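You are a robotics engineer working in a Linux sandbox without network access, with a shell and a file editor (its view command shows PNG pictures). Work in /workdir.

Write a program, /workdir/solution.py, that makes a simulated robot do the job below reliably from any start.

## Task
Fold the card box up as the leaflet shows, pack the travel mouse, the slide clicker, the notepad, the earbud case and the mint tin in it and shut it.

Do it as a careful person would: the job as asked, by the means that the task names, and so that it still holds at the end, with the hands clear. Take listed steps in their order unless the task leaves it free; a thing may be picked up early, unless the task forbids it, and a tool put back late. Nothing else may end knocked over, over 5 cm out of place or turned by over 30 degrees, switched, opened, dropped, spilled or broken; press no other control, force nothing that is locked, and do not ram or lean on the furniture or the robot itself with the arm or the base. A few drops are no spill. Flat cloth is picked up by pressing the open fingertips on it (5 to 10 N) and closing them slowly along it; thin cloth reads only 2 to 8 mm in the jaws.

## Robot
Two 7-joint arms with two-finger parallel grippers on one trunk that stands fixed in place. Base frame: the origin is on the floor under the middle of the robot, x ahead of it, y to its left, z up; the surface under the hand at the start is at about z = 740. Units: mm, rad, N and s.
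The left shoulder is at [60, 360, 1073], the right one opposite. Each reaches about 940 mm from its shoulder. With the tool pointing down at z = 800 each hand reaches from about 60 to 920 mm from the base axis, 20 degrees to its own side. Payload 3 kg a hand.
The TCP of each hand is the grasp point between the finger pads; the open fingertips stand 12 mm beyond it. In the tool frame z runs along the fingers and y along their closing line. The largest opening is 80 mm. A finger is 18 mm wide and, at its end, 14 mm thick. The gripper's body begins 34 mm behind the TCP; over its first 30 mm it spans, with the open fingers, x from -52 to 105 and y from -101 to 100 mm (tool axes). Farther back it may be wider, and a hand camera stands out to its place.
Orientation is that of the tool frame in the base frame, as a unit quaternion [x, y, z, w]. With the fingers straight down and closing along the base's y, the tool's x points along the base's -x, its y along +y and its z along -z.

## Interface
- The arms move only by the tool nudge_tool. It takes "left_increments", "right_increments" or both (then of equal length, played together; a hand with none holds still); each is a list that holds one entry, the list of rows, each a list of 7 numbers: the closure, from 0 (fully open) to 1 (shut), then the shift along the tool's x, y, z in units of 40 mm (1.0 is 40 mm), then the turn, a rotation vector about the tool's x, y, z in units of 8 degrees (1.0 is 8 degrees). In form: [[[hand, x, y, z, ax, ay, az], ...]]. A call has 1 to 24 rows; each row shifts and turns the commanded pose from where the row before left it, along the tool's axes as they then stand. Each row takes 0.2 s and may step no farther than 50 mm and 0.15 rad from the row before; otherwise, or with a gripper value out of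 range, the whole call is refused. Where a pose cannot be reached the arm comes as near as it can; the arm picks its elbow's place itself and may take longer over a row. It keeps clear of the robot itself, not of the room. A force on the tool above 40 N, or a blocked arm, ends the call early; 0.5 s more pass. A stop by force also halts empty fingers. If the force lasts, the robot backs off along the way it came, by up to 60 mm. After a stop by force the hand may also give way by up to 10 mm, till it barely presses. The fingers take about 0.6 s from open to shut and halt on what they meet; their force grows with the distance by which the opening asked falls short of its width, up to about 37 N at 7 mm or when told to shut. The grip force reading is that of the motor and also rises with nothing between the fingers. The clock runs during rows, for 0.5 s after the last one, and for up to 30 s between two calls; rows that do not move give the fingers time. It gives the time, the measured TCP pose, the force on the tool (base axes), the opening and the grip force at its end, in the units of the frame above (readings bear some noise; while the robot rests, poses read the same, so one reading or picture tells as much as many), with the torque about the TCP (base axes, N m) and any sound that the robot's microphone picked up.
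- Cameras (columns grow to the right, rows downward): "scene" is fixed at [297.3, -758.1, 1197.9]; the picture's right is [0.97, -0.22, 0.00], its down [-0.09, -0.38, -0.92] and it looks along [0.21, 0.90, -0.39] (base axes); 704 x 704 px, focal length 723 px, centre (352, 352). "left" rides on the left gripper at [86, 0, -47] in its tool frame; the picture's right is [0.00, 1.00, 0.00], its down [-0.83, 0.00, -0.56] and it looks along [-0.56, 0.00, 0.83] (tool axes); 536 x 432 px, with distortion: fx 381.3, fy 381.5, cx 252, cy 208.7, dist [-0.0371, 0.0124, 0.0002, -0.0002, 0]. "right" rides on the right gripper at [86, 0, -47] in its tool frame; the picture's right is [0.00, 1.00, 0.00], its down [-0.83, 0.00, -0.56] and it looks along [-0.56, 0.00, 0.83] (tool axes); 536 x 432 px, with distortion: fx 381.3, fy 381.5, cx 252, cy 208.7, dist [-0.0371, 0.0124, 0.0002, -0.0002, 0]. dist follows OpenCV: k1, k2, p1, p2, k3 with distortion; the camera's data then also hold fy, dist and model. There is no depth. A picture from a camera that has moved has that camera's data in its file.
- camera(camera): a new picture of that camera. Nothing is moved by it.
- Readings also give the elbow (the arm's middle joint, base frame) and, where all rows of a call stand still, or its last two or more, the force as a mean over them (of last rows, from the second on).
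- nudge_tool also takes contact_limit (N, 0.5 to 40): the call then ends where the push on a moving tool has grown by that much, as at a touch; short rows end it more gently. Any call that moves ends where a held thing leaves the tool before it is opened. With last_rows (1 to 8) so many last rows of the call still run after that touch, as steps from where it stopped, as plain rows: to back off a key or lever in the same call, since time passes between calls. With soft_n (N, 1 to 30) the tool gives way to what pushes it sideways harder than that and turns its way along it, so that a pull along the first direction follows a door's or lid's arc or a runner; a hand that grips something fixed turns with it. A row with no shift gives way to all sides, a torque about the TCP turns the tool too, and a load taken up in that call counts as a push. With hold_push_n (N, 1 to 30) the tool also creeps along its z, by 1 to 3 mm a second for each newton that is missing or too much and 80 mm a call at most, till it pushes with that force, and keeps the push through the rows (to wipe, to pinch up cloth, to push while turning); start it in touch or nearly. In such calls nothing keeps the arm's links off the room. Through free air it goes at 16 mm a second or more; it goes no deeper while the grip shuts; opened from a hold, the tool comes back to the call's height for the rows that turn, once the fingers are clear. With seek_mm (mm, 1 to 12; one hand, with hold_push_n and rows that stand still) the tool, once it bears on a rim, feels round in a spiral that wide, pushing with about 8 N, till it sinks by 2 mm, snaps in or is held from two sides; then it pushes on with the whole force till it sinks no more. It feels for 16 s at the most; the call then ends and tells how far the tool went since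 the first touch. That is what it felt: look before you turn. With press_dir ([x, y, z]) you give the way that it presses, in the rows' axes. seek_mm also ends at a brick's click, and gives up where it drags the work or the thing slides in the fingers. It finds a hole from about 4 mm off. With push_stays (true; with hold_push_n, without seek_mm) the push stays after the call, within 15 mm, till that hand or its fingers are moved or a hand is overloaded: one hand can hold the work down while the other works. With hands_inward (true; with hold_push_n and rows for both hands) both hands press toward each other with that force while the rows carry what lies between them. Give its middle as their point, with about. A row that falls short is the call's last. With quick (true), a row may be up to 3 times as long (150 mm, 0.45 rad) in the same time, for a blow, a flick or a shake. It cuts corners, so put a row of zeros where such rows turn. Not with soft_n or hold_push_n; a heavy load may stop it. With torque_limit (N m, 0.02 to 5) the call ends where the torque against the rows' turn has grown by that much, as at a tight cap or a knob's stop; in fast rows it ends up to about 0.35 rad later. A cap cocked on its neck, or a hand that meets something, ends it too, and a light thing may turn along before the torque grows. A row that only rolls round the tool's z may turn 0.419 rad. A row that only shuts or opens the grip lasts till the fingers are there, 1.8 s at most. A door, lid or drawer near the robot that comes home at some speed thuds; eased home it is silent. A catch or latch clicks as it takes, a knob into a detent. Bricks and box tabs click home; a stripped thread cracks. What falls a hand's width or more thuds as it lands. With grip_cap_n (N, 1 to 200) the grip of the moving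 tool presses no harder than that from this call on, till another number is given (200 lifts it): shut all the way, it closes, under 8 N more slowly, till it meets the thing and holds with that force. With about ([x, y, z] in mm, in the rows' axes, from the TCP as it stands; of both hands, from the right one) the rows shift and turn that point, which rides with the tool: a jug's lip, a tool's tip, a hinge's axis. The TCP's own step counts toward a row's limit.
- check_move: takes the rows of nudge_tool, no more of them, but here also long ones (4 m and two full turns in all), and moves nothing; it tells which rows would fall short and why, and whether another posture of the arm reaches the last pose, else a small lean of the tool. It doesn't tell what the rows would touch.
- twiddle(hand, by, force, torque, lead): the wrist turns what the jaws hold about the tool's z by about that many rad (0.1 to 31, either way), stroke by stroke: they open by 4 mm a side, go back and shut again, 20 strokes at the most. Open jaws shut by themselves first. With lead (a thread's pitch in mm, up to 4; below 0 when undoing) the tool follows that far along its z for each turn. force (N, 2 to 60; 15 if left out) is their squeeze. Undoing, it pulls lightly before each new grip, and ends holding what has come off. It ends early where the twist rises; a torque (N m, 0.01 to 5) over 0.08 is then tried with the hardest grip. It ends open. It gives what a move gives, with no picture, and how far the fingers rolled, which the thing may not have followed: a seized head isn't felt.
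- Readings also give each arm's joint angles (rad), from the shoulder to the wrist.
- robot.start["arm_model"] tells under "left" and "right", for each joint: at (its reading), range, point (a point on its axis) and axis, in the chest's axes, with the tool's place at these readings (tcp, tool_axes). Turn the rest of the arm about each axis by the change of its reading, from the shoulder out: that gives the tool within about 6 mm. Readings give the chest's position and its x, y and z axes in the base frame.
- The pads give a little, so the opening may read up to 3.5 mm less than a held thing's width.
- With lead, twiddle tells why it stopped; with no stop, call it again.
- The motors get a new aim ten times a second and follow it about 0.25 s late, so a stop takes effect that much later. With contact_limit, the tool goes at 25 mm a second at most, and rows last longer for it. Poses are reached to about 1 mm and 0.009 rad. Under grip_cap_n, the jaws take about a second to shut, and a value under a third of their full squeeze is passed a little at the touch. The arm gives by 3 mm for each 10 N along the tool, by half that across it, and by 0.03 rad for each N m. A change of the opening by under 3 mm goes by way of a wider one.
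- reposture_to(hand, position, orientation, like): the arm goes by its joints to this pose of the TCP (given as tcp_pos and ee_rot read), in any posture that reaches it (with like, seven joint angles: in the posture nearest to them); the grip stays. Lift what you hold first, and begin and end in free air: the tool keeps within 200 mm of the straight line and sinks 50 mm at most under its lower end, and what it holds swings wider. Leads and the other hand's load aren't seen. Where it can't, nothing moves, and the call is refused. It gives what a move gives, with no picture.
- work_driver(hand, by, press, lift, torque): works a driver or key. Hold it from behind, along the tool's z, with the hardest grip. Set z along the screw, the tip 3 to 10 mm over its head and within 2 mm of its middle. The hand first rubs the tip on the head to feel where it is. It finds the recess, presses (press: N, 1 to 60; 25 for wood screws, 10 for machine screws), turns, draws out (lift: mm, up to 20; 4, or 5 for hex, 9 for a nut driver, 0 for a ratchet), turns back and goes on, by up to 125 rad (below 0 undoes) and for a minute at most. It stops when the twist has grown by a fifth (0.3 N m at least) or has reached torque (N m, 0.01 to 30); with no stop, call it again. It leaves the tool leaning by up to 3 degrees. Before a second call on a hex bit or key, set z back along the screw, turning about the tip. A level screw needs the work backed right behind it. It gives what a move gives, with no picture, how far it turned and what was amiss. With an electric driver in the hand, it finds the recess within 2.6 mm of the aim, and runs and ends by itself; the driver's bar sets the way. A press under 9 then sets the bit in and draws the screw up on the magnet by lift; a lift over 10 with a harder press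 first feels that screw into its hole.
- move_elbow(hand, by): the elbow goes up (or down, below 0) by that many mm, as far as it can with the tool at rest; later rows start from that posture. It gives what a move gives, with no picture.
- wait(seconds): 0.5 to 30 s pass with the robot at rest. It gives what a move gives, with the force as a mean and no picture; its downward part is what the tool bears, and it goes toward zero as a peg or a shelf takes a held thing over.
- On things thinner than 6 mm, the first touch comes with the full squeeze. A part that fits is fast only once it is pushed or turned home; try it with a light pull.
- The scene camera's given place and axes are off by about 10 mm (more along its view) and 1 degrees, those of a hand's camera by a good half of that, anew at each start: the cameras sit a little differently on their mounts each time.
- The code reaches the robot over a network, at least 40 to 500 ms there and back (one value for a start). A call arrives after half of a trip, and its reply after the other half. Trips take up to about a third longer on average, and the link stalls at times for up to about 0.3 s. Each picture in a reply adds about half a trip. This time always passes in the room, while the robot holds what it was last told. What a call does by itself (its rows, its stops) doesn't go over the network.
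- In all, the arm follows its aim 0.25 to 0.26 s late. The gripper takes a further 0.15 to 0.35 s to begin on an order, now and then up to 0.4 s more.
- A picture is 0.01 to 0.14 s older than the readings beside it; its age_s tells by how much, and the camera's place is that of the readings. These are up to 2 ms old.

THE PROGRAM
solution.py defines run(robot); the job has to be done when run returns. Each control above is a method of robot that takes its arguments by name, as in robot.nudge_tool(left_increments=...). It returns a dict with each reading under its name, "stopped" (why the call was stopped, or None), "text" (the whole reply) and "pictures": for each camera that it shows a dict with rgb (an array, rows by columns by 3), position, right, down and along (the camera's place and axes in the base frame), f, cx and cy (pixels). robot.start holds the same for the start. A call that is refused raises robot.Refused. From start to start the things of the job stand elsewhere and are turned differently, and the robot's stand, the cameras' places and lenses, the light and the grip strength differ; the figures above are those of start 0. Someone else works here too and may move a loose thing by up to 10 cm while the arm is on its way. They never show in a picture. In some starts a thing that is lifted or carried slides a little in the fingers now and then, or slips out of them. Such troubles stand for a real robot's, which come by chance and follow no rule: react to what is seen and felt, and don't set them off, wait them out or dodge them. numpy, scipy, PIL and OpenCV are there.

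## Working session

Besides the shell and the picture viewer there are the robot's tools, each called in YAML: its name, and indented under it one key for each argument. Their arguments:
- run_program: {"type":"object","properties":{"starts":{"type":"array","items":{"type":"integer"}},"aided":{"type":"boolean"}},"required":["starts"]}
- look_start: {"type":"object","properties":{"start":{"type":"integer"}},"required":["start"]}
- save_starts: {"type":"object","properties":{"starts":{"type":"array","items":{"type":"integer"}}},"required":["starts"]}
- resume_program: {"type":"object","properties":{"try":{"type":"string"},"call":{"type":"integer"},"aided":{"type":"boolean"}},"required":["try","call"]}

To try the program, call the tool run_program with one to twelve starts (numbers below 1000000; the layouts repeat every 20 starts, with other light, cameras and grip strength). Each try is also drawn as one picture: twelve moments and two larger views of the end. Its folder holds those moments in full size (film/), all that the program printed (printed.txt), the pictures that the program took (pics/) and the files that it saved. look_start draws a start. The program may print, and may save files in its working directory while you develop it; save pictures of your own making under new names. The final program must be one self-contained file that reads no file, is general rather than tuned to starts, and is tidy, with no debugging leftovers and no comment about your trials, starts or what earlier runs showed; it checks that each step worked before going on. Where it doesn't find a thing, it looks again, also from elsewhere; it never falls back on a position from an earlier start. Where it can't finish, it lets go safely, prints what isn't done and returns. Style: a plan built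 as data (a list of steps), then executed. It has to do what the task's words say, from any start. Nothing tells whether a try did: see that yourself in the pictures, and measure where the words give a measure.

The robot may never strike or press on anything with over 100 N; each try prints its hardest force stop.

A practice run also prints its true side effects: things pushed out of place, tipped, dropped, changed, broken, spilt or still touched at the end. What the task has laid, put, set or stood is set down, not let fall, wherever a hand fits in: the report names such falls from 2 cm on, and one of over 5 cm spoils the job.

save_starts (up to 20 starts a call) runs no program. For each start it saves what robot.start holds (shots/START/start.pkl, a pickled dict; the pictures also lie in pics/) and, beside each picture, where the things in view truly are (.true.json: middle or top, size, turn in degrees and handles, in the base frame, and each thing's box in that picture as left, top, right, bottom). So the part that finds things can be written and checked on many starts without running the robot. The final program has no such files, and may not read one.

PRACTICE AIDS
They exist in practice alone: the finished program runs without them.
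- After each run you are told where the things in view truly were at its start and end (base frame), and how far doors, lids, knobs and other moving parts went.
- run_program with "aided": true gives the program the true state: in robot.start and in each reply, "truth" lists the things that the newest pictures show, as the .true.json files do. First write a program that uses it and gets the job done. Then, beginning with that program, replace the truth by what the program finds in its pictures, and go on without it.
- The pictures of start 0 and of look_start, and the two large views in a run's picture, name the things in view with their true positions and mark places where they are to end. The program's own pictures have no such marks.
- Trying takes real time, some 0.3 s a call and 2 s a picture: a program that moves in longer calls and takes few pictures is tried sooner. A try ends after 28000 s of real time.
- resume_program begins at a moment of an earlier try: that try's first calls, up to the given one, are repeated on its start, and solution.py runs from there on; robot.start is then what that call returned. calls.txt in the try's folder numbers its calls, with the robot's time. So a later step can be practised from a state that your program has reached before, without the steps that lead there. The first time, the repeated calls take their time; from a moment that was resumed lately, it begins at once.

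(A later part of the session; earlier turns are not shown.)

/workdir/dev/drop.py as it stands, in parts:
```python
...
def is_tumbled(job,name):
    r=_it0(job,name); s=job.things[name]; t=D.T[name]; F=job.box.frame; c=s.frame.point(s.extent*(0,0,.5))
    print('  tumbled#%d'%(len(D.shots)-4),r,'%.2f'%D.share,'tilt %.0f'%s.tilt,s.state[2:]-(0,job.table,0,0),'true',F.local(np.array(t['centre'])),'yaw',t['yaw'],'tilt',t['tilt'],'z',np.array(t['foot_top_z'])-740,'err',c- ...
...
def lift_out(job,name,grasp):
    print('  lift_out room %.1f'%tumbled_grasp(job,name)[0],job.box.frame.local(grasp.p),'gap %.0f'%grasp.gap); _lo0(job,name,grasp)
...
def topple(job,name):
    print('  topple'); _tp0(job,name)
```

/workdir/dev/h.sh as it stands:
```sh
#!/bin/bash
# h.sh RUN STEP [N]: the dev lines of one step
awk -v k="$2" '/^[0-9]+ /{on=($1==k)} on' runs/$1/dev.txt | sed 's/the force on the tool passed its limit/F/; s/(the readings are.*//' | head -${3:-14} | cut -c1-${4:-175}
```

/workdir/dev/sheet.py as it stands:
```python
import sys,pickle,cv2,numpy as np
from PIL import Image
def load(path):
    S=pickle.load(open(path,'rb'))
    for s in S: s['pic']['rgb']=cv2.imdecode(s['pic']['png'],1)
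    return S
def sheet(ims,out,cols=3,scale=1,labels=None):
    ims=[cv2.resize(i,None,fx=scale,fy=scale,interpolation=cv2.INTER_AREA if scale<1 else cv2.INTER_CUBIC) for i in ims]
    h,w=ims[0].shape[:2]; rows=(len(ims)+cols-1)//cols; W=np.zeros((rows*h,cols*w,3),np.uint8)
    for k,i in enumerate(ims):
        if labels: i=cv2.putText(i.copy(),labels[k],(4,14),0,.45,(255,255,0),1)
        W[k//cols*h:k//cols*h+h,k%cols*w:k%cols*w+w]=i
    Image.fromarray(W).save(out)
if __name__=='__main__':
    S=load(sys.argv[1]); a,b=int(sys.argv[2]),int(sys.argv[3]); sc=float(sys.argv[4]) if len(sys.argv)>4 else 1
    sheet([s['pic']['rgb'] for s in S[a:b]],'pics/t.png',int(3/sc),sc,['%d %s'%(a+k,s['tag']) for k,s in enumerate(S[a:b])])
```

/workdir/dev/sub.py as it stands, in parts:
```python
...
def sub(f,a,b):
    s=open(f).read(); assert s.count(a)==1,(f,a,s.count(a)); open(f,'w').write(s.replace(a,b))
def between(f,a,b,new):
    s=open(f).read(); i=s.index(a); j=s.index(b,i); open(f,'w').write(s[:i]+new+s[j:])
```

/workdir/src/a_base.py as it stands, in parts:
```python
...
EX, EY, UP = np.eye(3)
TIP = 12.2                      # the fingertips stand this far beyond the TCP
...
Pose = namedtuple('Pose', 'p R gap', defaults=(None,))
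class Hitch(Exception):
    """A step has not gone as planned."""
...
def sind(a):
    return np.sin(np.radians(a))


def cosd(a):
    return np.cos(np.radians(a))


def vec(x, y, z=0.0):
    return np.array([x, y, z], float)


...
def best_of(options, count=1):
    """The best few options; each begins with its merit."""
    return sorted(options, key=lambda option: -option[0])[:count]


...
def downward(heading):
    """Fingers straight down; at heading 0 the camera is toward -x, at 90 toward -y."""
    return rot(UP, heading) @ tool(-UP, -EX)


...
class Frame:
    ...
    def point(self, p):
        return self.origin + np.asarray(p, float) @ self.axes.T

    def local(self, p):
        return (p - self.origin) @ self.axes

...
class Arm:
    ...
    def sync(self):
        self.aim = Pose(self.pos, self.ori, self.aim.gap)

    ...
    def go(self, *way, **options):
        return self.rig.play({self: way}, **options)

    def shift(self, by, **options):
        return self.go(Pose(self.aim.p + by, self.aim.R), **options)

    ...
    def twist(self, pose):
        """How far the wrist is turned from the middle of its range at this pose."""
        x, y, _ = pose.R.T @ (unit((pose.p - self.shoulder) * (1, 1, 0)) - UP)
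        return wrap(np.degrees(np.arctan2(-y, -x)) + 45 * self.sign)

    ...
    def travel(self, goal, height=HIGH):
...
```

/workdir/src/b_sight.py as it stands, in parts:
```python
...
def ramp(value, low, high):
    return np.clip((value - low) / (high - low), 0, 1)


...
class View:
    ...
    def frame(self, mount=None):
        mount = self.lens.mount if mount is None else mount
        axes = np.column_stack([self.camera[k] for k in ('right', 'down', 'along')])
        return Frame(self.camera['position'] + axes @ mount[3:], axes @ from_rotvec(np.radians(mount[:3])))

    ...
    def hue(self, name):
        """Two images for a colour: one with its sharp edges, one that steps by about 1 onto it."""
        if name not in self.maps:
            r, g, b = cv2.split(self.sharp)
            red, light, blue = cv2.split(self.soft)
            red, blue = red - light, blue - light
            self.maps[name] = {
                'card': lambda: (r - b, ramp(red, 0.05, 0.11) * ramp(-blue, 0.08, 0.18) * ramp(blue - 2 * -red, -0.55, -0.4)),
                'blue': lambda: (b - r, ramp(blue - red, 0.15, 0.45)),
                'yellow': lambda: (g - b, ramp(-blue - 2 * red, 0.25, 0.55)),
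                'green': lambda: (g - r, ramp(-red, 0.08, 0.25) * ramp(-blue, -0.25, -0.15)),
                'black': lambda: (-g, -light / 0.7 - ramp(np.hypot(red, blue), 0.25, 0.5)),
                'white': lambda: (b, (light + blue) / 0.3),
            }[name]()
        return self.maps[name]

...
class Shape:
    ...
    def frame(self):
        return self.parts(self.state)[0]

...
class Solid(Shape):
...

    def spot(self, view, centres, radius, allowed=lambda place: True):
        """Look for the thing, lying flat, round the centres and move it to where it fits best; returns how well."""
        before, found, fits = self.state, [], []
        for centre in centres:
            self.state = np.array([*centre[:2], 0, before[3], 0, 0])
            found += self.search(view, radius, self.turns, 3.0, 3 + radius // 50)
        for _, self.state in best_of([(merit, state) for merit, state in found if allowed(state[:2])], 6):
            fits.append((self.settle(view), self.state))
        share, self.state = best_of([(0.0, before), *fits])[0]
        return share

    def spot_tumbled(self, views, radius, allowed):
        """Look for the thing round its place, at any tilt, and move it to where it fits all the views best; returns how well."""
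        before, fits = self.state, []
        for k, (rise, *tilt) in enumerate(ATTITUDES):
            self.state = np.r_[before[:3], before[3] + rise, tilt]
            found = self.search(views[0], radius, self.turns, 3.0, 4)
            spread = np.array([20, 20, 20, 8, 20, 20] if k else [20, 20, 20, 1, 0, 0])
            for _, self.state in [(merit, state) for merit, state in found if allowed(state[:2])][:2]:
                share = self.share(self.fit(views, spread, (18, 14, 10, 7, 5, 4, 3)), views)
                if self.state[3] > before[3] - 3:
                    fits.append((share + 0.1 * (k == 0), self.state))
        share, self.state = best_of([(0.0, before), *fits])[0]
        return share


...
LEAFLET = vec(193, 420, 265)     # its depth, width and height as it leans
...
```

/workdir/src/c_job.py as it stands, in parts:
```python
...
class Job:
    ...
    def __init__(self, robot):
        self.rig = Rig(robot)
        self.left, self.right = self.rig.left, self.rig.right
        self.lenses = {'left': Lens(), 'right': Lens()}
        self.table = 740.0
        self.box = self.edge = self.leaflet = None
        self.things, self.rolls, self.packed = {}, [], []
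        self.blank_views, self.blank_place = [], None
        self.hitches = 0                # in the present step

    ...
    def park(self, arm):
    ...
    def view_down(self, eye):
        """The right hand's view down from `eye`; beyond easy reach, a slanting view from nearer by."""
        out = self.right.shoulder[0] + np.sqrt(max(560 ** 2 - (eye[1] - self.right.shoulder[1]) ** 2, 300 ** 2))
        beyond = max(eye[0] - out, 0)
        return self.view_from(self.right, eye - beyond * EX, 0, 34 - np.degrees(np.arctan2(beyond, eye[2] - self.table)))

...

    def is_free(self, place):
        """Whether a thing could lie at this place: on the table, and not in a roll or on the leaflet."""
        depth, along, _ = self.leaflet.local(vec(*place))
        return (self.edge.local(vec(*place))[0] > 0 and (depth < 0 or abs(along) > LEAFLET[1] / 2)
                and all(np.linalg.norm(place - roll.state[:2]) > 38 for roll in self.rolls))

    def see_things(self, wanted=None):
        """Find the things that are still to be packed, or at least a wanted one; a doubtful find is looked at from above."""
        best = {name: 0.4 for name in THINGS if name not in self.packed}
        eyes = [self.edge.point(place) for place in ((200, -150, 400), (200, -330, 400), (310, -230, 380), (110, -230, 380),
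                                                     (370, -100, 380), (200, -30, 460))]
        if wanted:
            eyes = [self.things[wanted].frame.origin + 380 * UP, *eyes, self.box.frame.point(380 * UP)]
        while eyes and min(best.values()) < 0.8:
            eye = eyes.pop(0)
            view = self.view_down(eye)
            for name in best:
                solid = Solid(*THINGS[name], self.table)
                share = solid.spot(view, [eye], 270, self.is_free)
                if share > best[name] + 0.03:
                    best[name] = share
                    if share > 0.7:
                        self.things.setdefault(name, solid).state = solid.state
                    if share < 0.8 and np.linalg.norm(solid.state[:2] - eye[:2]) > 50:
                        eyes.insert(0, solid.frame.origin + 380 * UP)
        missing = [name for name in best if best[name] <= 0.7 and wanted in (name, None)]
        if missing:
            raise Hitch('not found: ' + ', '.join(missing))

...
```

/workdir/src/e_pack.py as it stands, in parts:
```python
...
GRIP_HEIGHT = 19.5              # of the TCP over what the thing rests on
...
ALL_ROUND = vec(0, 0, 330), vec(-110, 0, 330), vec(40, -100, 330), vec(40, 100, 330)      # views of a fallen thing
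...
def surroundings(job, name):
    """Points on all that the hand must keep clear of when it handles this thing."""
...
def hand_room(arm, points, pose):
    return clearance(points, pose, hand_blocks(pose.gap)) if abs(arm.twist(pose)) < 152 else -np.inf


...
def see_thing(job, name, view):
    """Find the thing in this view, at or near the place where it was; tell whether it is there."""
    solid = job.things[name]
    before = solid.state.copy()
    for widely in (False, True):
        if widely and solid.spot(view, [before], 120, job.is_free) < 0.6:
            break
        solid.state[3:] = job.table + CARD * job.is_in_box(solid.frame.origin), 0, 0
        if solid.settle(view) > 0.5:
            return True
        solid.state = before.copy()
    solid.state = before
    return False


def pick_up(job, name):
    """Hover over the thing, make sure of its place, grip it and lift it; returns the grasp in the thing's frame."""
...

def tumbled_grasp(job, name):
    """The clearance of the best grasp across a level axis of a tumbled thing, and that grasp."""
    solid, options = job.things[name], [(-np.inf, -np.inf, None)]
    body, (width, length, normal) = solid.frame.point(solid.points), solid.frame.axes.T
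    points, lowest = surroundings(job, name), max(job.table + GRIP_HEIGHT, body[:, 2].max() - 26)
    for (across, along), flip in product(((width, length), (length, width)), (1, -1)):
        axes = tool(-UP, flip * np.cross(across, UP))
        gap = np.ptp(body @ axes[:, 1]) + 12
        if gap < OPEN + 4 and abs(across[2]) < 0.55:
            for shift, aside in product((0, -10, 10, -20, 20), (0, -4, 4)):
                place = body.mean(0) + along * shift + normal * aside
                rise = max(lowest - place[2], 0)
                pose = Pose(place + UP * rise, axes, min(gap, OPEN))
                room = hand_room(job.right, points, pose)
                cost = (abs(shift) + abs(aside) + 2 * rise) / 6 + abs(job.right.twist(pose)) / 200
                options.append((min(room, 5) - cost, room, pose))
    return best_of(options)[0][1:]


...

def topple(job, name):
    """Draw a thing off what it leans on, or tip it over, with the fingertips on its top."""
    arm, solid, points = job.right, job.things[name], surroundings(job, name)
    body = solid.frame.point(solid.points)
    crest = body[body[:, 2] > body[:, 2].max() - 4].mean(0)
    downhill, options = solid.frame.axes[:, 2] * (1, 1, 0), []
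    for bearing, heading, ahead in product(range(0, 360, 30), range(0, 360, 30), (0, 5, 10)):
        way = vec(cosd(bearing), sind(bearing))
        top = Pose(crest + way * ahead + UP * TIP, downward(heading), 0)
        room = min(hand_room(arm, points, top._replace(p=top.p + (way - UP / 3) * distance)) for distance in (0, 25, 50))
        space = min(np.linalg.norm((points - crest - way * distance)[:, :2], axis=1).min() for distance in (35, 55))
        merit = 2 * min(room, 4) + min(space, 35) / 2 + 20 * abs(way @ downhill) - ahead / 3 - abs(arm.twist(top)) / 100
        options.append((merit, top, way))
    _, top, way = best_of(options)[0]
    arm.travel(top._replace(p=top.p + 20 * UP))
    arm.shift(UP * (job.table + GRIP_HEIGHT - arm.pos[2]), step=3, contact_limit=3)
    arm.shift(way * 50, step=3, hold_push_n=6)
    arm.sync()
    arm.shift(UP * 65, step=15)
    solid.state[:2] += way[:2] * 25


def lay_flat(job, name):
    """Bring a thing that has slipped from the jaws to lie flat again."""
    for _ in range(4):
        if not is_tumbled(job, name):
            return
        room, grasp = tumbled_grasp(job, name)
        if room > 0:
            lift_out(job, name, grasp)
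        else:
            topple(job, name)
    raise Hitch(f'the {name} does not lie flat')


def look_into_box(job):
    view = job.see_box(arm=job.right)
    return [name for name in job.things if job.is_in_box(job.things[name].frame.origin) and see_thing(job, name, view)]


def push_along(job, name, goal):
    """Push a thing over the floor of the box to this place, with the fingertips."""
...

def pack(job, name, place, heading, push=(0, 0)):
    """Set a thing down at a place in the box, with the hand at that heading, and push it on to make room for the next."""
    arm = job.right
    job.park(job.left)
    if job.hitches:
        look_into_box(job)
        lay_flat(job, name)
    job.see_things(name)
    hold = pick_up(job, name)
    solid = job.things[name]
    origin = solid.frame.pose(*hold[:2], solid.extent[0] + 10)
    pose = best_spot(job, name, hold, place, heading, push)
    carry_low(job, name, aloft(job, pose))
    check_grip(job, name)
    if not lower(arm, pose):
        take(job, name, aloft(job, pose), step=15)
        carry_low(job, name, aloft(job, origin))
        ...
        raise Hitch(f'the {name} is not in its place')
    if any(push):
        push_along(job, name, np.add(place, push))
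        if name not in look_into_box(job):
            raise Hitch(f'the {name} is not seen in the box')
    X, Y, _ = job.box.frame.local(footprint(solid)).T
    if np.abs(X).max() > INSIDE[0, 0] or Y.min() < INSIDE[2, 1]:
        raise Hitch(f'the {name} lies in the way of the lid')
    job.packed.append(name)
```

```bash
cd /workdir; cat dev/sub.py; cat dev/tumb_test.py; cat dev/drop.py; cat dev/tail.py; sed -n 1,60p dev/vis.py
```

```text
A,B,C,Dd,E,F=['/workdir/src/'+n for n in ('a_base.py','b_sight.py','c_job.py','d_fold.py','e_pack.py','f_plan.py')]
def sub(f,a,b):
    s=open(f).read(); assert s.count(a)==1,(f,a,s.count(a)); open(f,'w').write(s.replace(a,b))
def between(f,a,b,new):
    s=open(f).read(); i=s.index(a); j=s.index(b,i); open(f,'w').write(s[:i]+new+s[j:])
import sys; sys.path.insert(0,'dev')
from vis import *
from vis import _load
np.set_printoptions(precision=1,suppress=True,linewidth=200)
run=sys.argv[1]
L=[(int(m.group(1)),m.group(2)) for m in re.finditer(r'tumbled#(\d+) (.*)',open(glob.glob('runs/%s*/dev.txt'%run)[0]).read())]
S=pickle.load(open(glob.glob('runs/%s*/shots.pkl'%run)[0],'rb'))
def mk(s):
    pic=dict(s['pic']); pic['rgb']=cv2.imdecode(pic['png'],1); j=_load(s['state'])
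    return View(pic,j['lenses'][s['side']],*(Pose(*h) for h in s['hands'])),j
skip=0
for k,line in L:
    if 'tilt 180 z [ 0. 22.]' in line or 'tilt 180 z [ 3. 22.]' in line:
        skip+=1
        if skip%8!=1: continue
    V=[mk(S[k+i]) for i in range(4)]; st=V[0][1]; step=int(S[k]['tag'].split('/')[0]); name=PLAN[step].arguments[0]
    h=S[k]['hands'][0]
    class R: start={'%s_%s'%(s,n):v for s in ('left','right') for n,v in (('tcp_pos',h[0]),('ee_rot',Rotation.from_matrix(h[1]).as_quat()),('finger_gap',80))}
    job=Job(R); job.__dict__.update(st); s=job.things[name]; t=S[k+3]['truth'][name]
    share=s.spot_tumbled([v for v,_ in V],150,job.is_free); c=s.frame.point(s.extent*(0,0,.5))
    g=tumbled_grasp(job,name) if s.tilt>10 else (0,None)
    print(k,name[:6],'%.2f'%share,'tilt %.0f (%d)'%(s.tilt,t['tilt']),'h %.0f'%(s.state[3]-740),'err',c-t['centre'],'at',job.box.frame.local(c),*(['room %.1f'%g[0],job.box.frame.local(g[1].p)] if g[1] else []))

# dev: let the thing go at chosen places during its carry, then let the program recover
_tk0=take
D.rng=None; D.dropped=set()
def take(job,name,*way,**k):
    arm=job.right; st=traceback.extract_stack()
    if D.rng is None:
        D.rng=np.random.default_rng(int(job.rig.last['t']*100)); D.which=set(D.rng.choice([17,18,19,20,21],3,replace=False))
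    if D.step in D.which and D.step not in D.dropped and st[-2].name=='carry_low' and st[-3].name=='pack':
        D.dropped.add(D.step)
        Y=np.array([job.box.frame.local(p.p)[1] for p in way]); want=D.rng.uniform(-85,-45) if D.rng.random()<0.65 else D.rng.uniform(-45,Y[-1]+5)
        i=int(np.abs(Y-want).argmin()); _tk0(job,name,*way[:i+1],**k)
        arm.grip(min(arm.gap+10,OPEN),rest=4); print('  DROP',name,job.box.frame.local(arm.pos)[:2])
        job.things[name].state[:2]=arm.pos[:2]; arm.shift(20*UP); raise Hitch('dropped for the test')
    _tk0(job,name,*way,**k)
_it0=is_tumbled
_sp0=Solid.spot_tumbled
def _sp(s,*a): D.share=_sp0(s,*a); return D.share
Solid.spot_tumbled=_sp
def is_tumbled(job,name):
    r=_it0(job,name); s=job.things[name]; t=D.T[name]; F=job.box.frame; c=s.frame.point(s.extent*(0,0,.5))
    print('  tumbled#%d'%(len(D.shots)-4),r,'%.2f'%D.share,'tilt %.0f'%s.tilt,s.state[2:]-(0,job.table,0,0),'true',F.local(np.array(t['centre'])),'yaw',t['yaw'],'tilt',t['tilt'],'z',np.array(t['foot_top_z'])-740,'err',c-t['centre'],'call',D.n); return r
_lo0=lift_out
def lift_out(job,name,grasp):
    print('  lift_out room %.1f'%tumbled_grasp(job,name)[0],job.box.frame.local(grasp.p),'gap %.0f'%grasp.gap); _lo0(job,name,grasp)
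_tp0=topple
def topple(job,name):
    print('  topple'); _tp0(job,name)


# ======== DEV
import pickle, base64, time, traceback
np.set_printoptions(precision=1, suppress=True, linewidth=220)
_print=print
def print(*a,**k):
    with open('dev.txt','a') as f: _print(*a,file=f,**k)
TN={n:'card box '+n.replace('near','left').replace('far','right').replace('wing','lid wing') for n in FOLD}
AB={n:''.join(w[0] for w in n.split()).replace('fw','FW' if n=='front wall' else 'fw') for n in FOLD}
def _dump(o):
    if isinstance(o,(Lens,Frame,Shape)): return ('@',type(o).__name__,_dump(o.__dict__))
    if isinstance(o,dict): return {k:_dump(v) for k,v in o.items()}
    if type(o) is list: return [_dump(v) for v in o]
    return o
def _load(o):
    if type(o) is tuple and len(o)==3 and isinstance(o[0],str) and o[0]=='@':
        x=object.__new__(globals()[o[1]]); x.__dict__.update(_load(o[2]))
        if isinstance(x,Solid) and len(x.state)==4: x.state=np.r_[x.state,0,0]
        return x
    if isinstance(o,dict): return {k:_load(v) for k,v in o.items()}
    if type(o) is list: return [_load(v) for v in o]
    return o
class D: A={}; T={}; n=CFG.get('call',0); shots=[]; states={}; step=-1; job=None; line=''; k=0; fits=[]; hit=[]
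def _note(r):
    for t in r.get('truth') or []: D.T[t['name']]=t
def _state(job): return pickle.loads(pickle.dumps(dict(job=_dump({k:v for k,v in job.__dict__.items() if k not in ('rig','left','right','blank_views')}),aims=[tuple(a.aim) for a in (job.left,job.right)],call=D.n,T=dict(D.T))))
def angles(changed=False):
    A={n:D.T[t]['now'] for n,t in TN.items() if t in D.T}; old=D.A; D.A={n:a if abs(a-old.get(n,0))>1.5 else old.get(n,0) for n,a in A.items()}
    return ' '.join('%s%.0f'%(AB[n],a) for n,a in A.items() if abs(a-old.get(n,0)*changed)>1.5)
def where(): 
    f=[x for x in traceback.extract_stack() if x.name not in ('_call','call','play','go','shift','grip','where','travel','press','_fit','fit_box')]
    return '%s:%d'%(f[-1].name,f[-1].lineno)
def tr(tag=''):
    job=D.job; b=D.T.get('card box'); F=job.box.frame; f=lambda v:','.join('%.0f'%x for x in v)
    if D.step>=22 and b:
        w,l,lf=(D.T[TN[n]]['now'] for n in ('back wall','lid','lid flap')); u=lambda a:np.array([cosd(a),sind(a)])
        c=np.array([81.3,1.5])+49.2*u(w)+152.5*u(w+l); tag+=' s%.0f crease(%s) tip(%s)'%(180-w-l,f(c),f(c+41*u(w+l+lf)))
    print('    .',D.n,tag,*(['box',f([*F.local(np.array(b['centre'])),b['yaw']-job.box.state[2],b['tilt']])] if b else []),angles(True),*['%s(%s F%s g%.0f)'%(a.side[0].upper(),f(F.local(a.pos)),f(F.axes.T@a.force),a.gap) for a in (job.left,job.right) if a.pos[2]<job.table+200])
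_call0=Rig.call
def _call(s,control,**k):
    D.n+=1
    try: r=_call0(s,control,**k)
    except Hitch as e: print('   !',D.n,where(),str(e)[:150]); raise
    _note(r); t=r['text']
    if control!='camera': open('log.txt','a').write('%d %d %.0f %s %s | %s | %s\n'%(D.step,D.n,s.last['t'],control[:6],where(),*(' '.join([str(a.pos.round().tolist()),str(a.reading('joint angles').round(1).tolist()),'F'+str(a.force.round().tolist()),'g%.1f'%a.gap]).replace('.0,',',').replace('.0]',']').replace(', ',',') for a in (s.left,s.right))))
    x=re.findall(r'out of reach.*?(\(row.*)',t)+re.findall('heard: .*',t)
    if (r['stopped'] and not ('contact_limit' in k and 'changed by' in r['stopped'])) or x: print('   !',D.n,where(),(r['stopped'] or '')[11:75],*[y[:90] for y in x])
    if D.step in CFG.get('trace',()) and control=='nudge_tool' and min(a.pos[2] for a in (s.left,s.right) if a.side+'_increments' in k)<D.job.table+CFG.get('below',110): tr(where())
    if D.n==CFG.get('fault'): raise Hitch('injected')
    return r
Rig.call=_call
_view0=Job.view
def _view(s,arm):
    v=_view0(s,arm); pic=dict(v.camera); pic['png']=cv2.imencode('.png',pic.pop('rgb'))[1]
    D.shots.append(dict(tag='%d/%d %s'%(D.step,D.n,arm.side[0]),side=arm.side,pic=pic,hands=[(a.pos,a.ori,a.gap) for a in (arm,s.other(arm))],truth=dict(D.T),state=_state(s)['job'])); return v
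Job.view=_view
_sfit0=Shape.fit
def _sfit(s,*a,**k):
    f=_sfit0(s,*a,**k)
    if isinstance(s,Box): D.fit=f; D.fits.append(f.share)
    return f
Shape.fit=_sfit
_fit0=Job.fit_box
def _fit(s,view,panel=None):
    before=s.box.state.copy(); D.fits=[]; ok=_fit0(s,view,panel); b=D.T.get('card box'); st=s.box.state; sh=[f for f in D.fits]
    err=st[:3]-[*b['centre'][:2],b['yaw']] if b else np.zeros(3); n=panel
    print('  see#%d'%(len(D.shots)-1),'' if ok else 'FAILED',*['%.2f'%x for x in sh],'moved',(st[:3]-before[:3]).round().astype(int),*(['ERR',err] if np.abs(err).max()>2 else []),*(['%s=%.0f'%(AB[n],s.box[n]),'(%.0f)'%D.T[TN[n]]['now'] if TN[n] in D.T else ''] if n else []),'|',angles(True)); return ok
Job.fit_box=_fit
_st0=see_thing
def see_thing(job,name,view):
    s=job.things[name]; b=s.state.copy(); ok=_st0(job,name,view); t=D.T.get(name); inb=job.is_in_box(s.frame.origin)
    if not ok or name not in job.packed or t and np.abs(s.state[:2]-t['centre'][:2]).max()>3:
        print('  thing#%d'%(len(D.shots)-1),name,'' if ok else 'FAILED','%.2f'%D.share,'moved',(s.state-b)[:3],*(['err',s.state[:2]-t['centre'][:2],'tilt',t['tilt'],'z',t['centre'][2]] if t else []),*(['in box',job.box.frame.local(s.frame.origin)[:2]] if inb else []))
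    return ok
_se0=Solid.settle
def _se(s,*a,**k): D.share=_se0(s,*a,**k); return D.share
Solid.settle=_se
_dc0=draw_clear
def draw_clear(job,name):
    b=job.things[name].state.copy(); _dc0(job,name); print('  drawn clear',name,(job.things[name].state-b)[:2])
_at0=attempt
class Done(BaseException): pass
def attempt(job,step):
    k=PLAN.index(step); D.step=k
    if not job.hitches: D.states[k]=_state(job)
    if k>CFG.get('last',99): raise Done
    print(k,step.title,'call',D.n,'t=%.0f'%job.rig.last['t'],*(['box',job.box.state[:3].round().astype(int)] if job.box else []))
    try: _at0(job,step)
    except Hitch as e:
        D.hit.append(k); print('HITCH',D.n,[(f.name,f.lineno) for f in traceback.extract_tb(e.__traceback__)][2:5]); job.box and tr()
        if not CFG.get('retry',1): print(e); raise Done
        raise
    except Exception: _print('BUG',traceback.format_exc()[-700:]); raise Done
    if k==0: print('  table %.1f edge %.1f'%(job.table,job.edge.origin[0]),job.edge.axes[1,0].round(3),'leaf',job.leaflet.origin[:2],'rolls',len(job.rolls),'fit %.2f'%D.fit.share,'things err',max([np.abs(s.state[:2]-D.T[n]['centre'][:2]).max().round(1) for n,s in job.things.items() if n in D.T]+[0]))
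def run(robot):
    job=D.job=Job(robot); _note(robot.start); t0=time.time()
    if CFG.get('moments'):
        m=min(CFG['moments'],key=lambda m:abs(m['t']-robot.start['t'])); CFG.update({**m,'first':CFG.get('first',m['first'])}); D.n=m['call']
        if 'more' in CFG: CFG['last']=CFG['first']+CFG['more']
        st=pickle.loads(base64.b64decode(CFG['state'])); job.__dict__.update(_load(st['job'])); D.T={**st['T'],**D.T}
        job.left.aim,job.right.aim=(Pose(*a) for a in st['aims'])
    try:
        if 'extra' in globals(): extra(job)
        else:
            undone=execute(job,CFG.get('first',0)); clear_hands(job); print('UNDONE',[s.title for s in undone[:1]]); D.line='UNDONE %s'%[s.title for s in undone[:1]]
    except Done: pass
    except Exception: _print(traceback.format_exc()[-700:])
    print('end t=%.0f real %.0f table %.1f'%(job.rig.last['t'],time.time()-t0,job.table),angles())
    _print(D.line,'step',D.step,'hitches',D.hit)
    pickle.dump(D.shots,open('shots.pkl','wb')); pickle.dump(D.states,open('states.pkl','wb'))
import sys,glob,time,pickle; sys.path.insert(0,'/workdir/dev')
import sheet as sh
exec(''.join(open(f).read() for f in sorted(glob.glob('/workdir/src/*.py'))))
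CFG={}; exec(open('/workdir/dev/tail.py').read().split('class D:')[0])
print=_print
def shots(run,only=None):
    S=pickle.load(open(sorted(glob.glob('/workdir/runs/%s*'%run))[-1]+'/shots.pkl','rb'))
    for i,s in enumerate(S):
        if only is not None and i not in only: continue
        s['pic']['rgb']=cv2.imdecode(s['pic']['png'],1)
        s['job']=_load(s['state']); ln=s['job']['lenses'][s['side']]
        s['v']=View(s['pic'],ln,*(Pose(*h) for h in s['hands']))
    return S
def true_box(s):
    T=s['truth']; b=Box(*T['card box']['centre'][:2],740); b.state[2]=T['card box']['yaw']
    for n,t in TN.items():
        if t in T: b[n]=T[t]['now']
    return b
def draw(v,shapes,reach=3,gain=1.3):
    im=np.clip(v.camera['rgb']*gain*(0.6+0.4*v.free[...,None]),0,255).astype(np.uint8)
    for s in shapes:
        _,_,uv,_=s.rim(v); _,_,e,n,ok=s.match(v,reach)
        for p,q,k,m in zip(uv,e,ok,n):
            cv2.circle(im,tuple(int(round(a)) for a in p),0,(0,255,0) if k and abs((p-q)@m)<2 else (255,0,0),-1)
    return im
```

```bash
cd /workdir; dev/h.sh 084_start57 20 60 220; nproc; free -g | head -2
```

```text
20 pack the earbud case call 584 t=1157 box [413 110   0]
  drawn clear earbud case [-19.2  16.1]
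  thing#77 earbud case  0.92 moved [ 0.8  0.2 -0.1] err [ 2.1 -0.2] tilt 0 z 751.0
  DROP earbud case [ 42. -54.]
HITCH 605 [('pack', 1737), ('carry_low', 1593), ('take', 1988)]
    . 605  box -2,2,1,-0,0  R(43,-53,104 F-1,0,-0 g53)
pack the earbud case: dropped for the test
  see#78  0.91 moved [-2  0  0] | 
20 pack the earbud case call 612 t=1216 box [411 110   0]
  see#79  0.90 moved [2 0 0] | 
  thing#79 earbud case  0.64 moved [-96.2  29.5  28.3] err [-104.5   18.6] tilt 90 z 765.0 in box [-54.  -24.2]
  tumbled#80 False 0.74 tilt 0 [189.5   0.2   0.    0. ] true [ 50.4 -43.3  25. ] yaw -2.0 tilt 90 z [ 3. 47.] err [-104.    35.4  -13.9] call 626
HITCH 646 [('pack', 1733), ('pick_up', 1534), ('draw_clear', 1944)]
    . 646  box -1,2,1,-0,0 
pack the earbud case: the hand cannot get at the earbud case
  see#92  0.91 moved [-1  0  0] | 
20 pack the earbud case call 650 t=1262 box [411 110   0]
  see#93  0.91 moved [1 0 0] ERR [ 1.4 -2.1  0.3] | 
  thing#93 earbud case  0.76 moved [-1.3 -2.6  2.9] err [-104.5   33.5] tilt 90 z 765.0 in box [-53.9  -9.1]
  tumbled#94 False 0.76 tilt 0 [367.3   0.1   0.    0. ] true [ 50.4 -43.1  25. ] yaw -2.0 tilt 90 z [ 3. 47.] err [-104.1   34.8  -14. ] call 664
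HITCH 680 [('pack', 1733), ('pick_up', 1534), ('draw_clear', 1944)]
    . 680  box -1,2,1,-0,0 
pack the earbud case: the hand cannot get at the earbud case
  see#106  0.90 moved [-1  1  0] | 
20 pack the earbud case call 684 t=1302 box [411 110   0]
  see#107  0.92 moved [ 1 -1  0] ERR [ 1.4 -2.1  0.3] | 
  thing#107 earbud case  0.67 moved [-0.1 -1.   2.7] err [-103.8   34.3] tilt 90 z 765.0 in box [-53.2  -8.4]
  tumbled#108 False 0.79 tilt 0 [188.7   0.1   0.    0. ] true [ 50.4 -43.1  25. ] yaw -2.0 tilt 90 z [ 3. 47.] err [-104.4   35.7  -14. ] call 696
HITCH 712 [('pack', 1732), ('see_things', 885)]
    . 712  box -1,2,1,-0,0 
pack the earbud case: not found: earbud case
  see#120  0.90 moved [-1  1  0] | 
20 pack the earbud case call 716 t=1341 box [411 111   0]
  see#121  0.92 moved [ 1 -1  0] ERR [ 1.3 -2.1  0.2] | 
  thing#121 earbud case  0.72 moved [-0.6 -2.3 -3.9] err [-105.    33.4] tilt 90 z 765.0 in box [-54.3  -9.3]
  tumbled#122 False 0.77 tilt 0 [366.3   0.4   0.    0. ] true [ 50.6 -43.   25. ] yaw -2.0 tilt 90 z [ 3. 47.] err [-103.7   34.   -13.7] call 728
HITCH 746 [('pack', 1733), ('pick_up', 1534), ('draw_clear', 1944)]
    . 746  box -1,2,1,-0,0 
pack the earbud case: the hand cannot get at the earbud case
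  see#135  0.91 moved [-1  1  0] | 
20 pack the earbud case call 750 t=1382 box [411 110   0]
  see#136  0.91 moved [1 0 0] | 
  thing#136 earbud case  0.67 moved [ 0.1 -0.8 -3.8] err [-103.9   35.5] tilt 90 z 765.0 in box [-53.2  -7.3]
  tumbled#137 False 0.78 tilt 0 [7.9 0.2 0.  0. ] true [ 50.5 -43.3  25. ] yaw -2.0 tilt 90 z [ 3. 47.] err [-104.1   35.9  -13.9] call 762
HITCH 778 [('pack', 1732), ('see_things', 885)]
    . 778  box -1,2,1,-0,0 
pack the earbud case: not found: earbud case
  see#149  0.90 moved [-1  1  0] | 
20 pack the earbud case call 782 t=1423 box [411 111   0]
  see#150  0.92 moved [ 1 -1  0] | 
  thing#150 earbud case  0.75 moved [-1.  -1.2 -1.9] err [-105.1   34.6] tilt 90 z 765.0 in box [-54.5  -8.4]
  tumbled#151 True 0.76 tilt 42 [179.   -0.9  14.8 -39.6] true [ 50.4 -43.5  25. ] yaw -2.0 tilt 90 z [ 3. 47.] err [-102.6   36.3   -2.2] call 794
  topple
  tumbled#155 True 0.86 tilt 90 [268.2   1.9   0.4  90.2] true [ 51.4 -43.5  25. ] yaw -2.0 tilt 90 z [ 3. 47.] err [ 1.2 -0.8 -1.1] call 809
  topple
  tumbled#159 True 0.94 tilt 90 [448.5   1.9   0.4  90. ] true [27.6 -1.4 25. ] yaw -2.0 tilt 90 z [ 3. 47.] err [ 0.9  0.2 -1.1] call 821
  lift_out room 6.5 [28.5 -1.2 33.9] gap 68
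  tumbled#163 False 1.04 tilt 0 [600.2  -0.3   0.    0. ] true [  16.8 -198.3   11. ] yaw -30.0 tilt 0 z [ 0. 22.] err [ 1.3 -0.4 -0.5] call 843
  thing#168 earbud case  0.92 moved [-1.   0.4 -0.2] err [0.2 0.1] tilt 0 z 751.0
  see#169  0.92 moved [0 0 0] | 
2
               total        used        free      shared  buff/cache   available
Mem:               3           0           3           0           0           3
```

```bash
cd /workdir; rm -rf dev/src_085; cp -r src dev/src_085; cat > /tmp/ed.py <<'EOF'
exec(open('/workdir/dev/sub.py').read())
sub(B,"'white': lambda: (b, (light + blue) / 0.3),","'white': lambda: (b, (light + blue) / 0.3 - 2 * ramp(blue - red, 0.2, 0.45)),")
sub(B,"allowed=lambda place: True","allowed=lambda state: True")
sub(B,"for merit, state in found if allowed(state[:2])], 6)","for merit, state in found if allowed(state)], 6)")
sub(B,"for merit, state in found if allowed(state[:2])][:2]","for merit, state in found if allowed(state)][:2]")
between(C,"    def is_free(self, place):","    def see_things(",'''    def is_free(self, place):
        """Whether a thing could lie at this place: on the table, not on the leaflet, and not in or behind the rolls."""
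        depth, along, _ = self.leaflet.local(vec(*place))
        return (self.edge.local(vec(*place))[0] > 0 and (depth < 0 or abs(along) > LEAFLET[1] / 2)
                and all(np.hypot(x, max(y, 0)) > 38 for roll in self.rolls for x, y in [place - roll.state[:2]]))

    def could_rest(self, name):
        """A test for the states in which this thing may be found: at a free place, and not within a packed thing."""
        taken = [self.things[other].state[:2] for other in self.packed if other != name]
        return lambda state: self.is_free(state[:2]) and (
            state[3] > self.table + 12 or all(np.linalg.norm(state[:2] - place) > 22 for place in taken))

''')
sub(C,"solid.spot(view, [eye], 270, self.is_free)","solid.spot(view, [eye], 270, self.could_rest(name))")
sub(C,"self.things, self.rolls, self.packed = {}, [], []","self.things, self.rolls = {}, []\n        self.packed = {}                # each thing's place in the box")
sub(E,"solid.spot(view, [before], 120, job.is_free)","solid.spot(view, [before], 120, job.could_rest(name))")
between(E,"def is_tumbled(","def tumbled_grasp(",'''def see_all_round(job, name):
    """Find a thing near its last place, however it lies; tell whether it is there."""
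    solid = job.things[name]
    before = np.r_[solid.state[:3], job.table, 0, 0]
    views = [job.view_down(vec(*before[:2], job.table) + offset) for offset in ALL_ROUND]
    solid.state = before.copy()
    if solid.spot_tumbled(views, 150, job.could_rest(name)) > 0.6:
        return True
    solid.state = before
    return False


''')
between(E,"def topple(","def look_into_box(",'''def topple(job, name):
    """Tip a standing thing over from the side, or draw a leaning one down with the fingertips on its top."""
    arm, solid, points = job.right, job.things[name], surroundings(job, name)
    body, stands = solid.frame.point(solid.points), solid.tilt > 75
    crest = body[body[:, 2] > body[:, 2].max() - 4].mean(0)
    downhill, options = solid.frame.axes[:, 2] * (1, 1, 0), []
    for bearing, heading, ahead in product(range(0, 360, 15), range(0, 360, 30), (-2, -6) if stands else (0, 5, 10)):
        way, axes = vec(cosd(bearing), sind(bearing)), downward(heading)
        if stands:
            ahead += np.min((body - crest) @ way) - np.abs(way @ axes) @ (9, 18, 0)
        top = Pose(crest + way * ahead + UP * (TIP - 8 * stands), axes, 0)
        room = min(hand_room(arm, points, top._replace(p=top.p + (way - UP / 3 * (not stands)) * distance)) for distance in (0, 25, 50))
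        space = min(np.linalg.norm((points - crest - way * distance)[:, :2], axis=1).min() for distance in (35, 55))
        merit = 2 * min(room, 4) + min(space, 35) / 2 + 20 * abs(way @ downhill) - abs(ahead) / 3 - abs(arm.twist(top)) / 100
        options.append((merit, top, way))
    _, top, way = best_of(options)[0]
    arm.travel(top._replace(p=top.p + 25 * UP))
    if arm.go(top._replace(p=top.p if stands else vec(*top.p[:2], job.table + GRIP_HEIGHT)), step=3, contact_limit=3) or not stands:
        arm.shift(way * 50, step=3, hold_push_n=6)
    else:
        arm.shift(way * 36, step=3, contact_limit=8)
    arm.sync()
    arm.shift(UP * 65, step=15)
    solid.state[:2] += way[:2] * 25


def lay_flat(job, name):
    """Find a thing that may have slipped from the jaws, and bring it to lie flat; tell whether it was found."""
    solid = job.things[name]
    for _ in range(4):
        if not see_all_round(job, name):
            return False
        if solid.tilt < 10 and solid.state[3] < job.table + 12:
            return True
        room, grasp = tumbled_grasp(job, name)
        if room > 0:
            lift_out(job, name, grasp)
        else:
            topple(job, name)
    raise Hitch(f'the {name} does not lie flat')


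''')
between(E,"def pack(","    hold = pick_up(job, name)",'''def restow(job):
    """Push packed things that have been shifted back to their places."""
    look_into_box(job)
    for name, place in job.packed.items():
        if np.abs(job.box.frame.local(job.things[name].frame.origin)[:2] - place).max() > 8:
            with suppress(Hitch):
                push_along(job, name, place)
            look_into_box(job)


def pack(job, name, place, heading, push=(0, 0)):
    """Set a thing down at a place in the box, with the hand at that heading, and push it on to make room for the next."""
    arm = job.right
    job.park(job.left)
    if job.hitches:
        restow(job)
    if not job.hitches or not lay_flat(job, name) or job.hitches % 3 == 0:
        job.see_things(name)
''')
sub(E,"    job.packed.append(name)","    job.packed[name] = job.box.frame.local(solid.frame.origin)[:2]")
EOF
python3 /tmp/ed.py; grep -n "packed" src/*.py; cat dev/h.sh; for s in 50 58 62; do echo == $s; dev/h.sh 084_start$s 18 30 200; done
```

```text
src/c_job.py:33:        self.packed = {}                # each thing's place in the box
src/c_job.py:110:        return {name: solid for name, solid in self.things.items() if name not in self.packed}
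src/c_job.py:119:        """A test for the states in which this thing may be found: at a free place, and not within a packed thing."""
src/c_job.py:120:        taken = [self.things[other].state[:2] for other in self.packed if other != name]
src/c_job.py:125:        """Find the things that are still to be packed, or at least a wanted one; a doubtful find is looked at from above."""
src/c_job.py:126:        best = {name: 0.4 for name in THINGS if name not in self.packed}
src/e_pack.py:327:    """Push packed things that have been shifted back to their places."""
src/e_pack.py:329:    for name, place in job.packed.items():
src/e_pack.py:371:    job.packed[name] = job.box.frame.local(solid.frame.origin)[:2]
src/f_plan.py:101:    print('Not done: ' + '; '.join(step.title for step in undone) if undone else 'The box is packed and shut.')
#!/bin/bash
# h.sh RUN STEP [N]: the dev lines of one step
awk -v k="$2" '/^[0-9]+ /{on=($1==k)} on' runs/$1/dev.txt | sed 's/the force on the tool passed its limit/F/; s/(the readings are.*//' | head -${3:-14} | cut -c1-${4:-175}
== 50
18 pack the slide clicker call 474 t=1051 box [511 107   0]
  thing#56 slide clicker  1.00 moved [0.4 0.5 0.1] err [0.5 1.8] tilt 0 z 749.0
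  DROP slide clicker [ 10.1 -67.5]
HITCH 487 [('pack', 1737), ('carry_low', 1593), ('take', 1988)]
    . 487  box -0,1,1,0,0  R(11,-68,104 F-0,0,1 g42)
pack the slide clicker: dropped for the test
  see#57  0.89 moved [0 0 0] | 
18 pack the slide clicker call 493 t=1086 box [511 107   0]
  see#58  0.94 moved [0 0 0] | 
  thing#58 slide clicker FAILED 0.26 moved [0. 0. 0.] err [ -5.7 -20.2] tilt 90 z 759.0 in box [  9.8 -67.7]
  tumbled#59 True 0.83 tilt 89 [284.4   3.4  -0.1  91.2] true [ 15.5 -47.5  18.9] yaw -82.0 tilt 90 z [ 3. 35.] err [-0.1  1.   0.6] call 504
  topple
  tumbled#63 True 0.95 tilt 86 [284.7   1.8  -0.1  86. ] true [16.4  0.5 18.9] yaw -84.0 tilt 90 z [ 3. 35.] err [ 0.4  0.4 -0.8] call 516
  topple
  tumbled#67 True 0.95 tilt 86 [292.7   1.6  -0.5 -94. ] true [-6.7 44.4 18.9] yaw -90.0 tilt 90 z [ 3. 35.] err [ 0.7  0.1 -0.8] call 528
  topple
  tumbled#71 True 0.90 tilt 88 [291.9   1.   -1.6  88.1] true [18.4  2.5 18.9] yaw -84.0 tilt 90 z [ 3. 35.] err [ 0.6  1.  -1. ] call 540
  topple
HITCH 544 [('pack', 1731), ('lay_flat', 1698)]
    . 544  box -3,2,1,0,0  R(-17,45,109 F-0,-0,0 g0)
pack the slide clicker: the slide clicker does not lie flat
  see#75  0.88 moved [-3  2  0] | 
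18 pack the slide clicker call 550 t=1202 box [509 109   0]
  see#76  0.89 moved [0 1 0] | 
  thing#76 slide clicker FAILED 0.19 moved [0. 0. 0.] err [ 13.1 -22.3] tilt 90 z 759.0 in box [ 5.5 31.3]
  tumbled#77 True 0.95 tilt 86 [293.9   0.7  -0.8 -93.9] true [-4.2 45.3 18.9] yaw -83.0 tilt 90 z [ 3. 35.] err [ 0.8  0.2 -1.6] call 563
  topple
  tumbled#81 True 0.88 tilt 89 [474.    1.2   1.1  91.2] true [19.9  3.4 18.9] yaw -84.0 tilt 90 z [ 3. 35.] err [ 0.1  1.2 -1. ] call 575
  topple
  tumbled#85 True 0.94 tilt 84 [475.1   0.9  -0.9 -84.4] true [-5.2 48.3 18.9] yaw -83.0 tilt 90 z [ 3. 35.] err [ 0.8 -0.1 -1.2] call 587
== 58
18 pack the slide clicker call 457 t=927 box [511 -24  -1]
  thing#47 slide clicker  1.00 moved [ 1.  -0.4 -0.1] err [-0.1 -0.8] tilt 0 z 749.0
  DROP slide clicker [  8.  -71.5]
HITCH 471 [('pack', 1737), ('carry_low', 1593), ('take', 1988)]
    . 471  box 2,1,1,-0,0  R(8,-72,102 F1,0,-1 g42)
pack the slide clicker: dropped for the test
  see#48  0.91 moved [1 3 0] | 
18 pack the slide clicker call 477 t=958 box [512 -21  -1]
  see#49 FAILED 0.94 0.94 moved [0 0 0] | 
  see#50  0.97 moved [ 0 -3  0] | 
  thing#50 slide clicker FAILED 0.38 moved [0. 0. 0.] err [ -3.9 -10.7] tilt 90 z 759.0 in box [  8.  -71.5]
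  tumbled#51 True 0.74 tilt 84 [ 89.1   0.8   0.9 -83.5] true [ 11.7 -60.8  18.9] yaw -87.0 tilt 90 z [ 3. 35.] err [-1.  -0.7 -1.2] call 495
  topple
  tumbled#55 True 0.95 tilt 86 [ 88.    1.5  -0.9 -94.3] true [ 37.1 -17.4  18.9] yaw -86.0 tilt 90 z [ 3. 35.] err [-0.1  1.2 -0.7] call 510
  topple
  tumbled#59 True 0.95 tilt 85 [88.2 -0.8  1.  85.2] true [36.3 32.6 18.9] yaw -87.0 tilt 90 z [ 3. 35.] err [ 0.3  1.2 -2.8] call 522
  topple
  tumbled#63 True 0.97 tilt 88 [87.2 -1.9 -0.3 92.2] true [ 37.  -14.4  18.9] yaw -86.0 tilt 90 z [ 3. 35.] err [-0.1 -0.5 -4.6] call 534
  topple
HITCH 538 [('pack', 1731), ('lay_flat', 1698)]
    . 538  box 2,2,1,-0,0  R(37,36,109 F-0,0,-0 g0)
pack the slide clicker: the slide clicker does not lie flat
  see#67  0.91 moved [1 3 0] | 
18 pack the slide clicker call 544 t=1079 box [512 -21  -1]
  see#68 FAILED 0.93 0.93 moved [0 0 0] | 
  see#69  0.97 moved [-1 -3  0] ERR [-1.9 -2.   0.1] | 
  thing#69 slide clicker  0.61 moved [-0.1 24.4  5.2] err [-0.2  0.9] tilt 90 z 759.0 in box [36.2 34.5]
  tumbled#70 True 0.92 tilt 88 [88.9  1.2  0.1 88. ] true [36.4 33.6 18.9] yaw -87.0 tilt 90 z [ 3. 35.] err [-0.   0.6 -1.5] call 562
  topple
  tumbled#74 True 0.94 tilt 87 [89.1 -0.5  0.3 93.1] true [ 38.1 -13.4  18.9] yaw -87.0 tilt 90 z [ 3. 35.] err [ 0.3 -0.1 -3. ] call 574
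== 62
18 pack the slide clicker call 449 t=1029 box [509 169   0]
  drawn clear slide clicker [49.8 41.8]
  thing#46 slide clicker  1.00 moved [ 1.  -1.4 -0.1] err [ 0.3 -1.4] tilt 0 z 749.0
  DROP slide clicker [ -7.8 -53.5]
HITCH 474 [('pack', 1737), ('carry_low', 1593), ('take', 1988)]
    . 474  box 1,-1,1,-0,0  R(-7,-53,104 F0,-1,0 g42)
pack the slide clicker: dropped for the test
  see#47  0.75 moved [0 2 0] ERR [-1.6  2.3  0.1] | 
18 pack the slide clicker call 480 t=1087 box [508 170   0]
   ! 482 view_from:802  (row 11: the arm is stretched; short by 12.0 mm and 0.017 rad)
  see#48  0.88 moved [ 0 -1  0] | 
  thing#48 slide clicker  0.93 moved [  1.5  -2.4 -13.9] err [-0.7 -2.1] tilt 18 z 764.0 in box [ -6.7 -56.2]
  tumbled#49 True 0.84 tilt 21 [ 91.6   0.7  11.5 -17. ] true [ -5.9 -54.1  23.9] yaw 91.0 tilt 18 z [ 3. 45.] err [ 0.5 -0.4 -2.5] call 491
  topple
  tumbled#53 False 0.96 tilt 0 [90.3  0.2  0.   0. ] true [ 26.1 -56.1  11.9] yaw 90.0 tilt 0 z [ 3. 21.] err [ 0.5 -1.1 -2.8] call 504
  drawn clear slide clicker [-34.5 -28.9]
  thing#64 slide clicker FAILED 0.18 moved [0. 0. 0.] err [  19.5 -531.2] tilt 0 z 752.0
HITCH 528 [('pack', 1733), ('pick_up', 1539)]
    . 528  box 1,-1,1,-0,0  R(45,-588,85 F-1,-0,1 g52)
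pack the slide clicker: the slide clicker is not seen under the hand
  see#65  0.72 moved [0 1 0] ERR [-1.6  2.2  0. ] | 
18 pack the slide clicker call 533 t=1180 box [508 170   0]
   ! 535 view_from:802  (row 11: the arm is stretched; short by 8.0 mm and 0.017 rad)
  see#66  0.85 moved [2 0 0] | 
  tumbled#67 False 0.51 tilt 87 [89.8 12.3  0.  93.3] true [ 24.8 -57.   11.9] yaw 90.0 tilt 0 z [ 3. 21.] err [  26.6 -632.4   16.7] call 545
  thing#84 slide clicker FAILED 0.40 moved [0. 0. 0.] err [ 115.3 -834. ] tilt 0 z 752.0
HITCH 577 [('pack', 1733), ('pick_up', 1539)]
    . 577  box -0,-2,1,-0,0  R(141,-891,83 F0,0,-1 g52)
pack the slide clicker: the slide clicker is not seen under the hand
  see#85  0.74 moved [-1  1  0] ERR [-1.3  2.8  0.2] | 
```

```bash
cd /workdir; cat > /tmp/ed.py <<'EOF'
exec(open('/workdir/dev/sub.py').read())
f='/workdir/dev/drop.py'
sub(f,"_it0=is_tumbled","_it0=see_all_round"); sub(f,"def is_tumbled(job,name):","def see_all_round(job,name):")
f='/workdir/dev/tumb_test.py'
sub(f,"150,job.is_free)","150,job.could_rest(name))")
EOF
python3 /tmp/ed.py; timeout 400 python3 dev/tumb_test.py 084_start57 2>&1 | tail -20; python3 dev/build.py final; python3 -m pyflakes solution.py 2>&1 | head
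```

```text
37 travel 0.97 tilt 54 (59) h 10 err [ 0.4 -4.3  0.3] at [-19.9 -56.8  46.3] room 6.2 [-16.6 -68.2  62.4]
43 travel 1.10 tilt 0 (0) h -2 err [ 1.3 -0.3 -2.2] at [ -21.1 -134.8   11.8]
58 slide  1.01 tilt 0 (0) h 1 err [ 1.8 -0.6 -2.4] at [-12.3  45.5   9.6]
80 earbud 0.72 tilt 90 (90) h 1 err [ 2.3 -0.8 -1.4] at [ 52.7 -44.1  23.6] room -0.4 [ 52.6 -44.1  33.6]
94 earbud 0.71 tilt 90 (90) h 2 err [ 2.1 -0.9 -1.4] at [ 52.5 -44.   23.6] room -0.4 [ 52.4 -44.1  33.6]
108 earbud 0.69 tilt 90 (90) h 2 err [ 1.9 -0.8 -0.8] at [ 52.3 -43.9  24.2] room -0.2 [ 52.2 -43.9  34.2]
122 earbud 0.69 tilt 90 (90) h 2 err [ 2.  -0.8 -1. ] at [ 52.5 -43.9  24. ] room -0.0 [ 52.5 -43.9  34. ]
137 earbud 0.71 tilt 90 (90) h 2 err [ 2. -1. -1.] at [ 52.5 -44.3  24. ] room -0.0 [ 52.4 -44.3  34. ]
151 earbud 0.70 tilt 90 (90) h 2 err [ 2.2 -0.9 -1.3] at [ 52.6 -44.4  23.7] room -0.3 [ 52.5 -44.4  33.7]
155 earbud 0.86 tilt 90 (90) h 2 err [ 1.2 -0.8 -1.1] at [ 52.6 -44.3  23.9] room -0.1 [ 52.5 -44.3  33.9]
159 earbud 0.95 tilt 90 (90) h 2 err [ 0.9  0.2 -1.1] at [28.5 -1.2 23.9] room 6.5 [28.6 -1.2 33.9]
163 earbud 1.04 tilt 0 (0) h -0 err [ 1.3 -0.4 -0.5] at [  18.1 -198.8   10.5]
174 mint t 1.02 tilt 0 (0) h -1 err [ 1.2 -0.2 -0.1] at [ 169.  -180.3    8.9]
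182 mint t 1.02 tilt 0 (0) h -1 err [ 1.8 -0.5 -0.4] at [ 170.8 -179.6    8.6]
190 mint t 1.01 tilt 0 (0) h -1 err [ 1.1 -0.5 -0.3] at [ 170.7 -178.8    8.7]
198 mint t 1.00 tilt 0 (0) h -1 err [ 1.2 -0.4 -0.1] at [ 172.  -177.4    8.9]
206 mint t 1.01 tilt 0 (0) h -0 err [1.7 0.1 0.1] at [ 171.7 -178.7    9.1]
214 mint t 0.99 tilt 0 (0) h -0 err [1.6 0.1 0. ] at [ 168.2 -176.     9. ]
python3.13: No module named pyflakes
```

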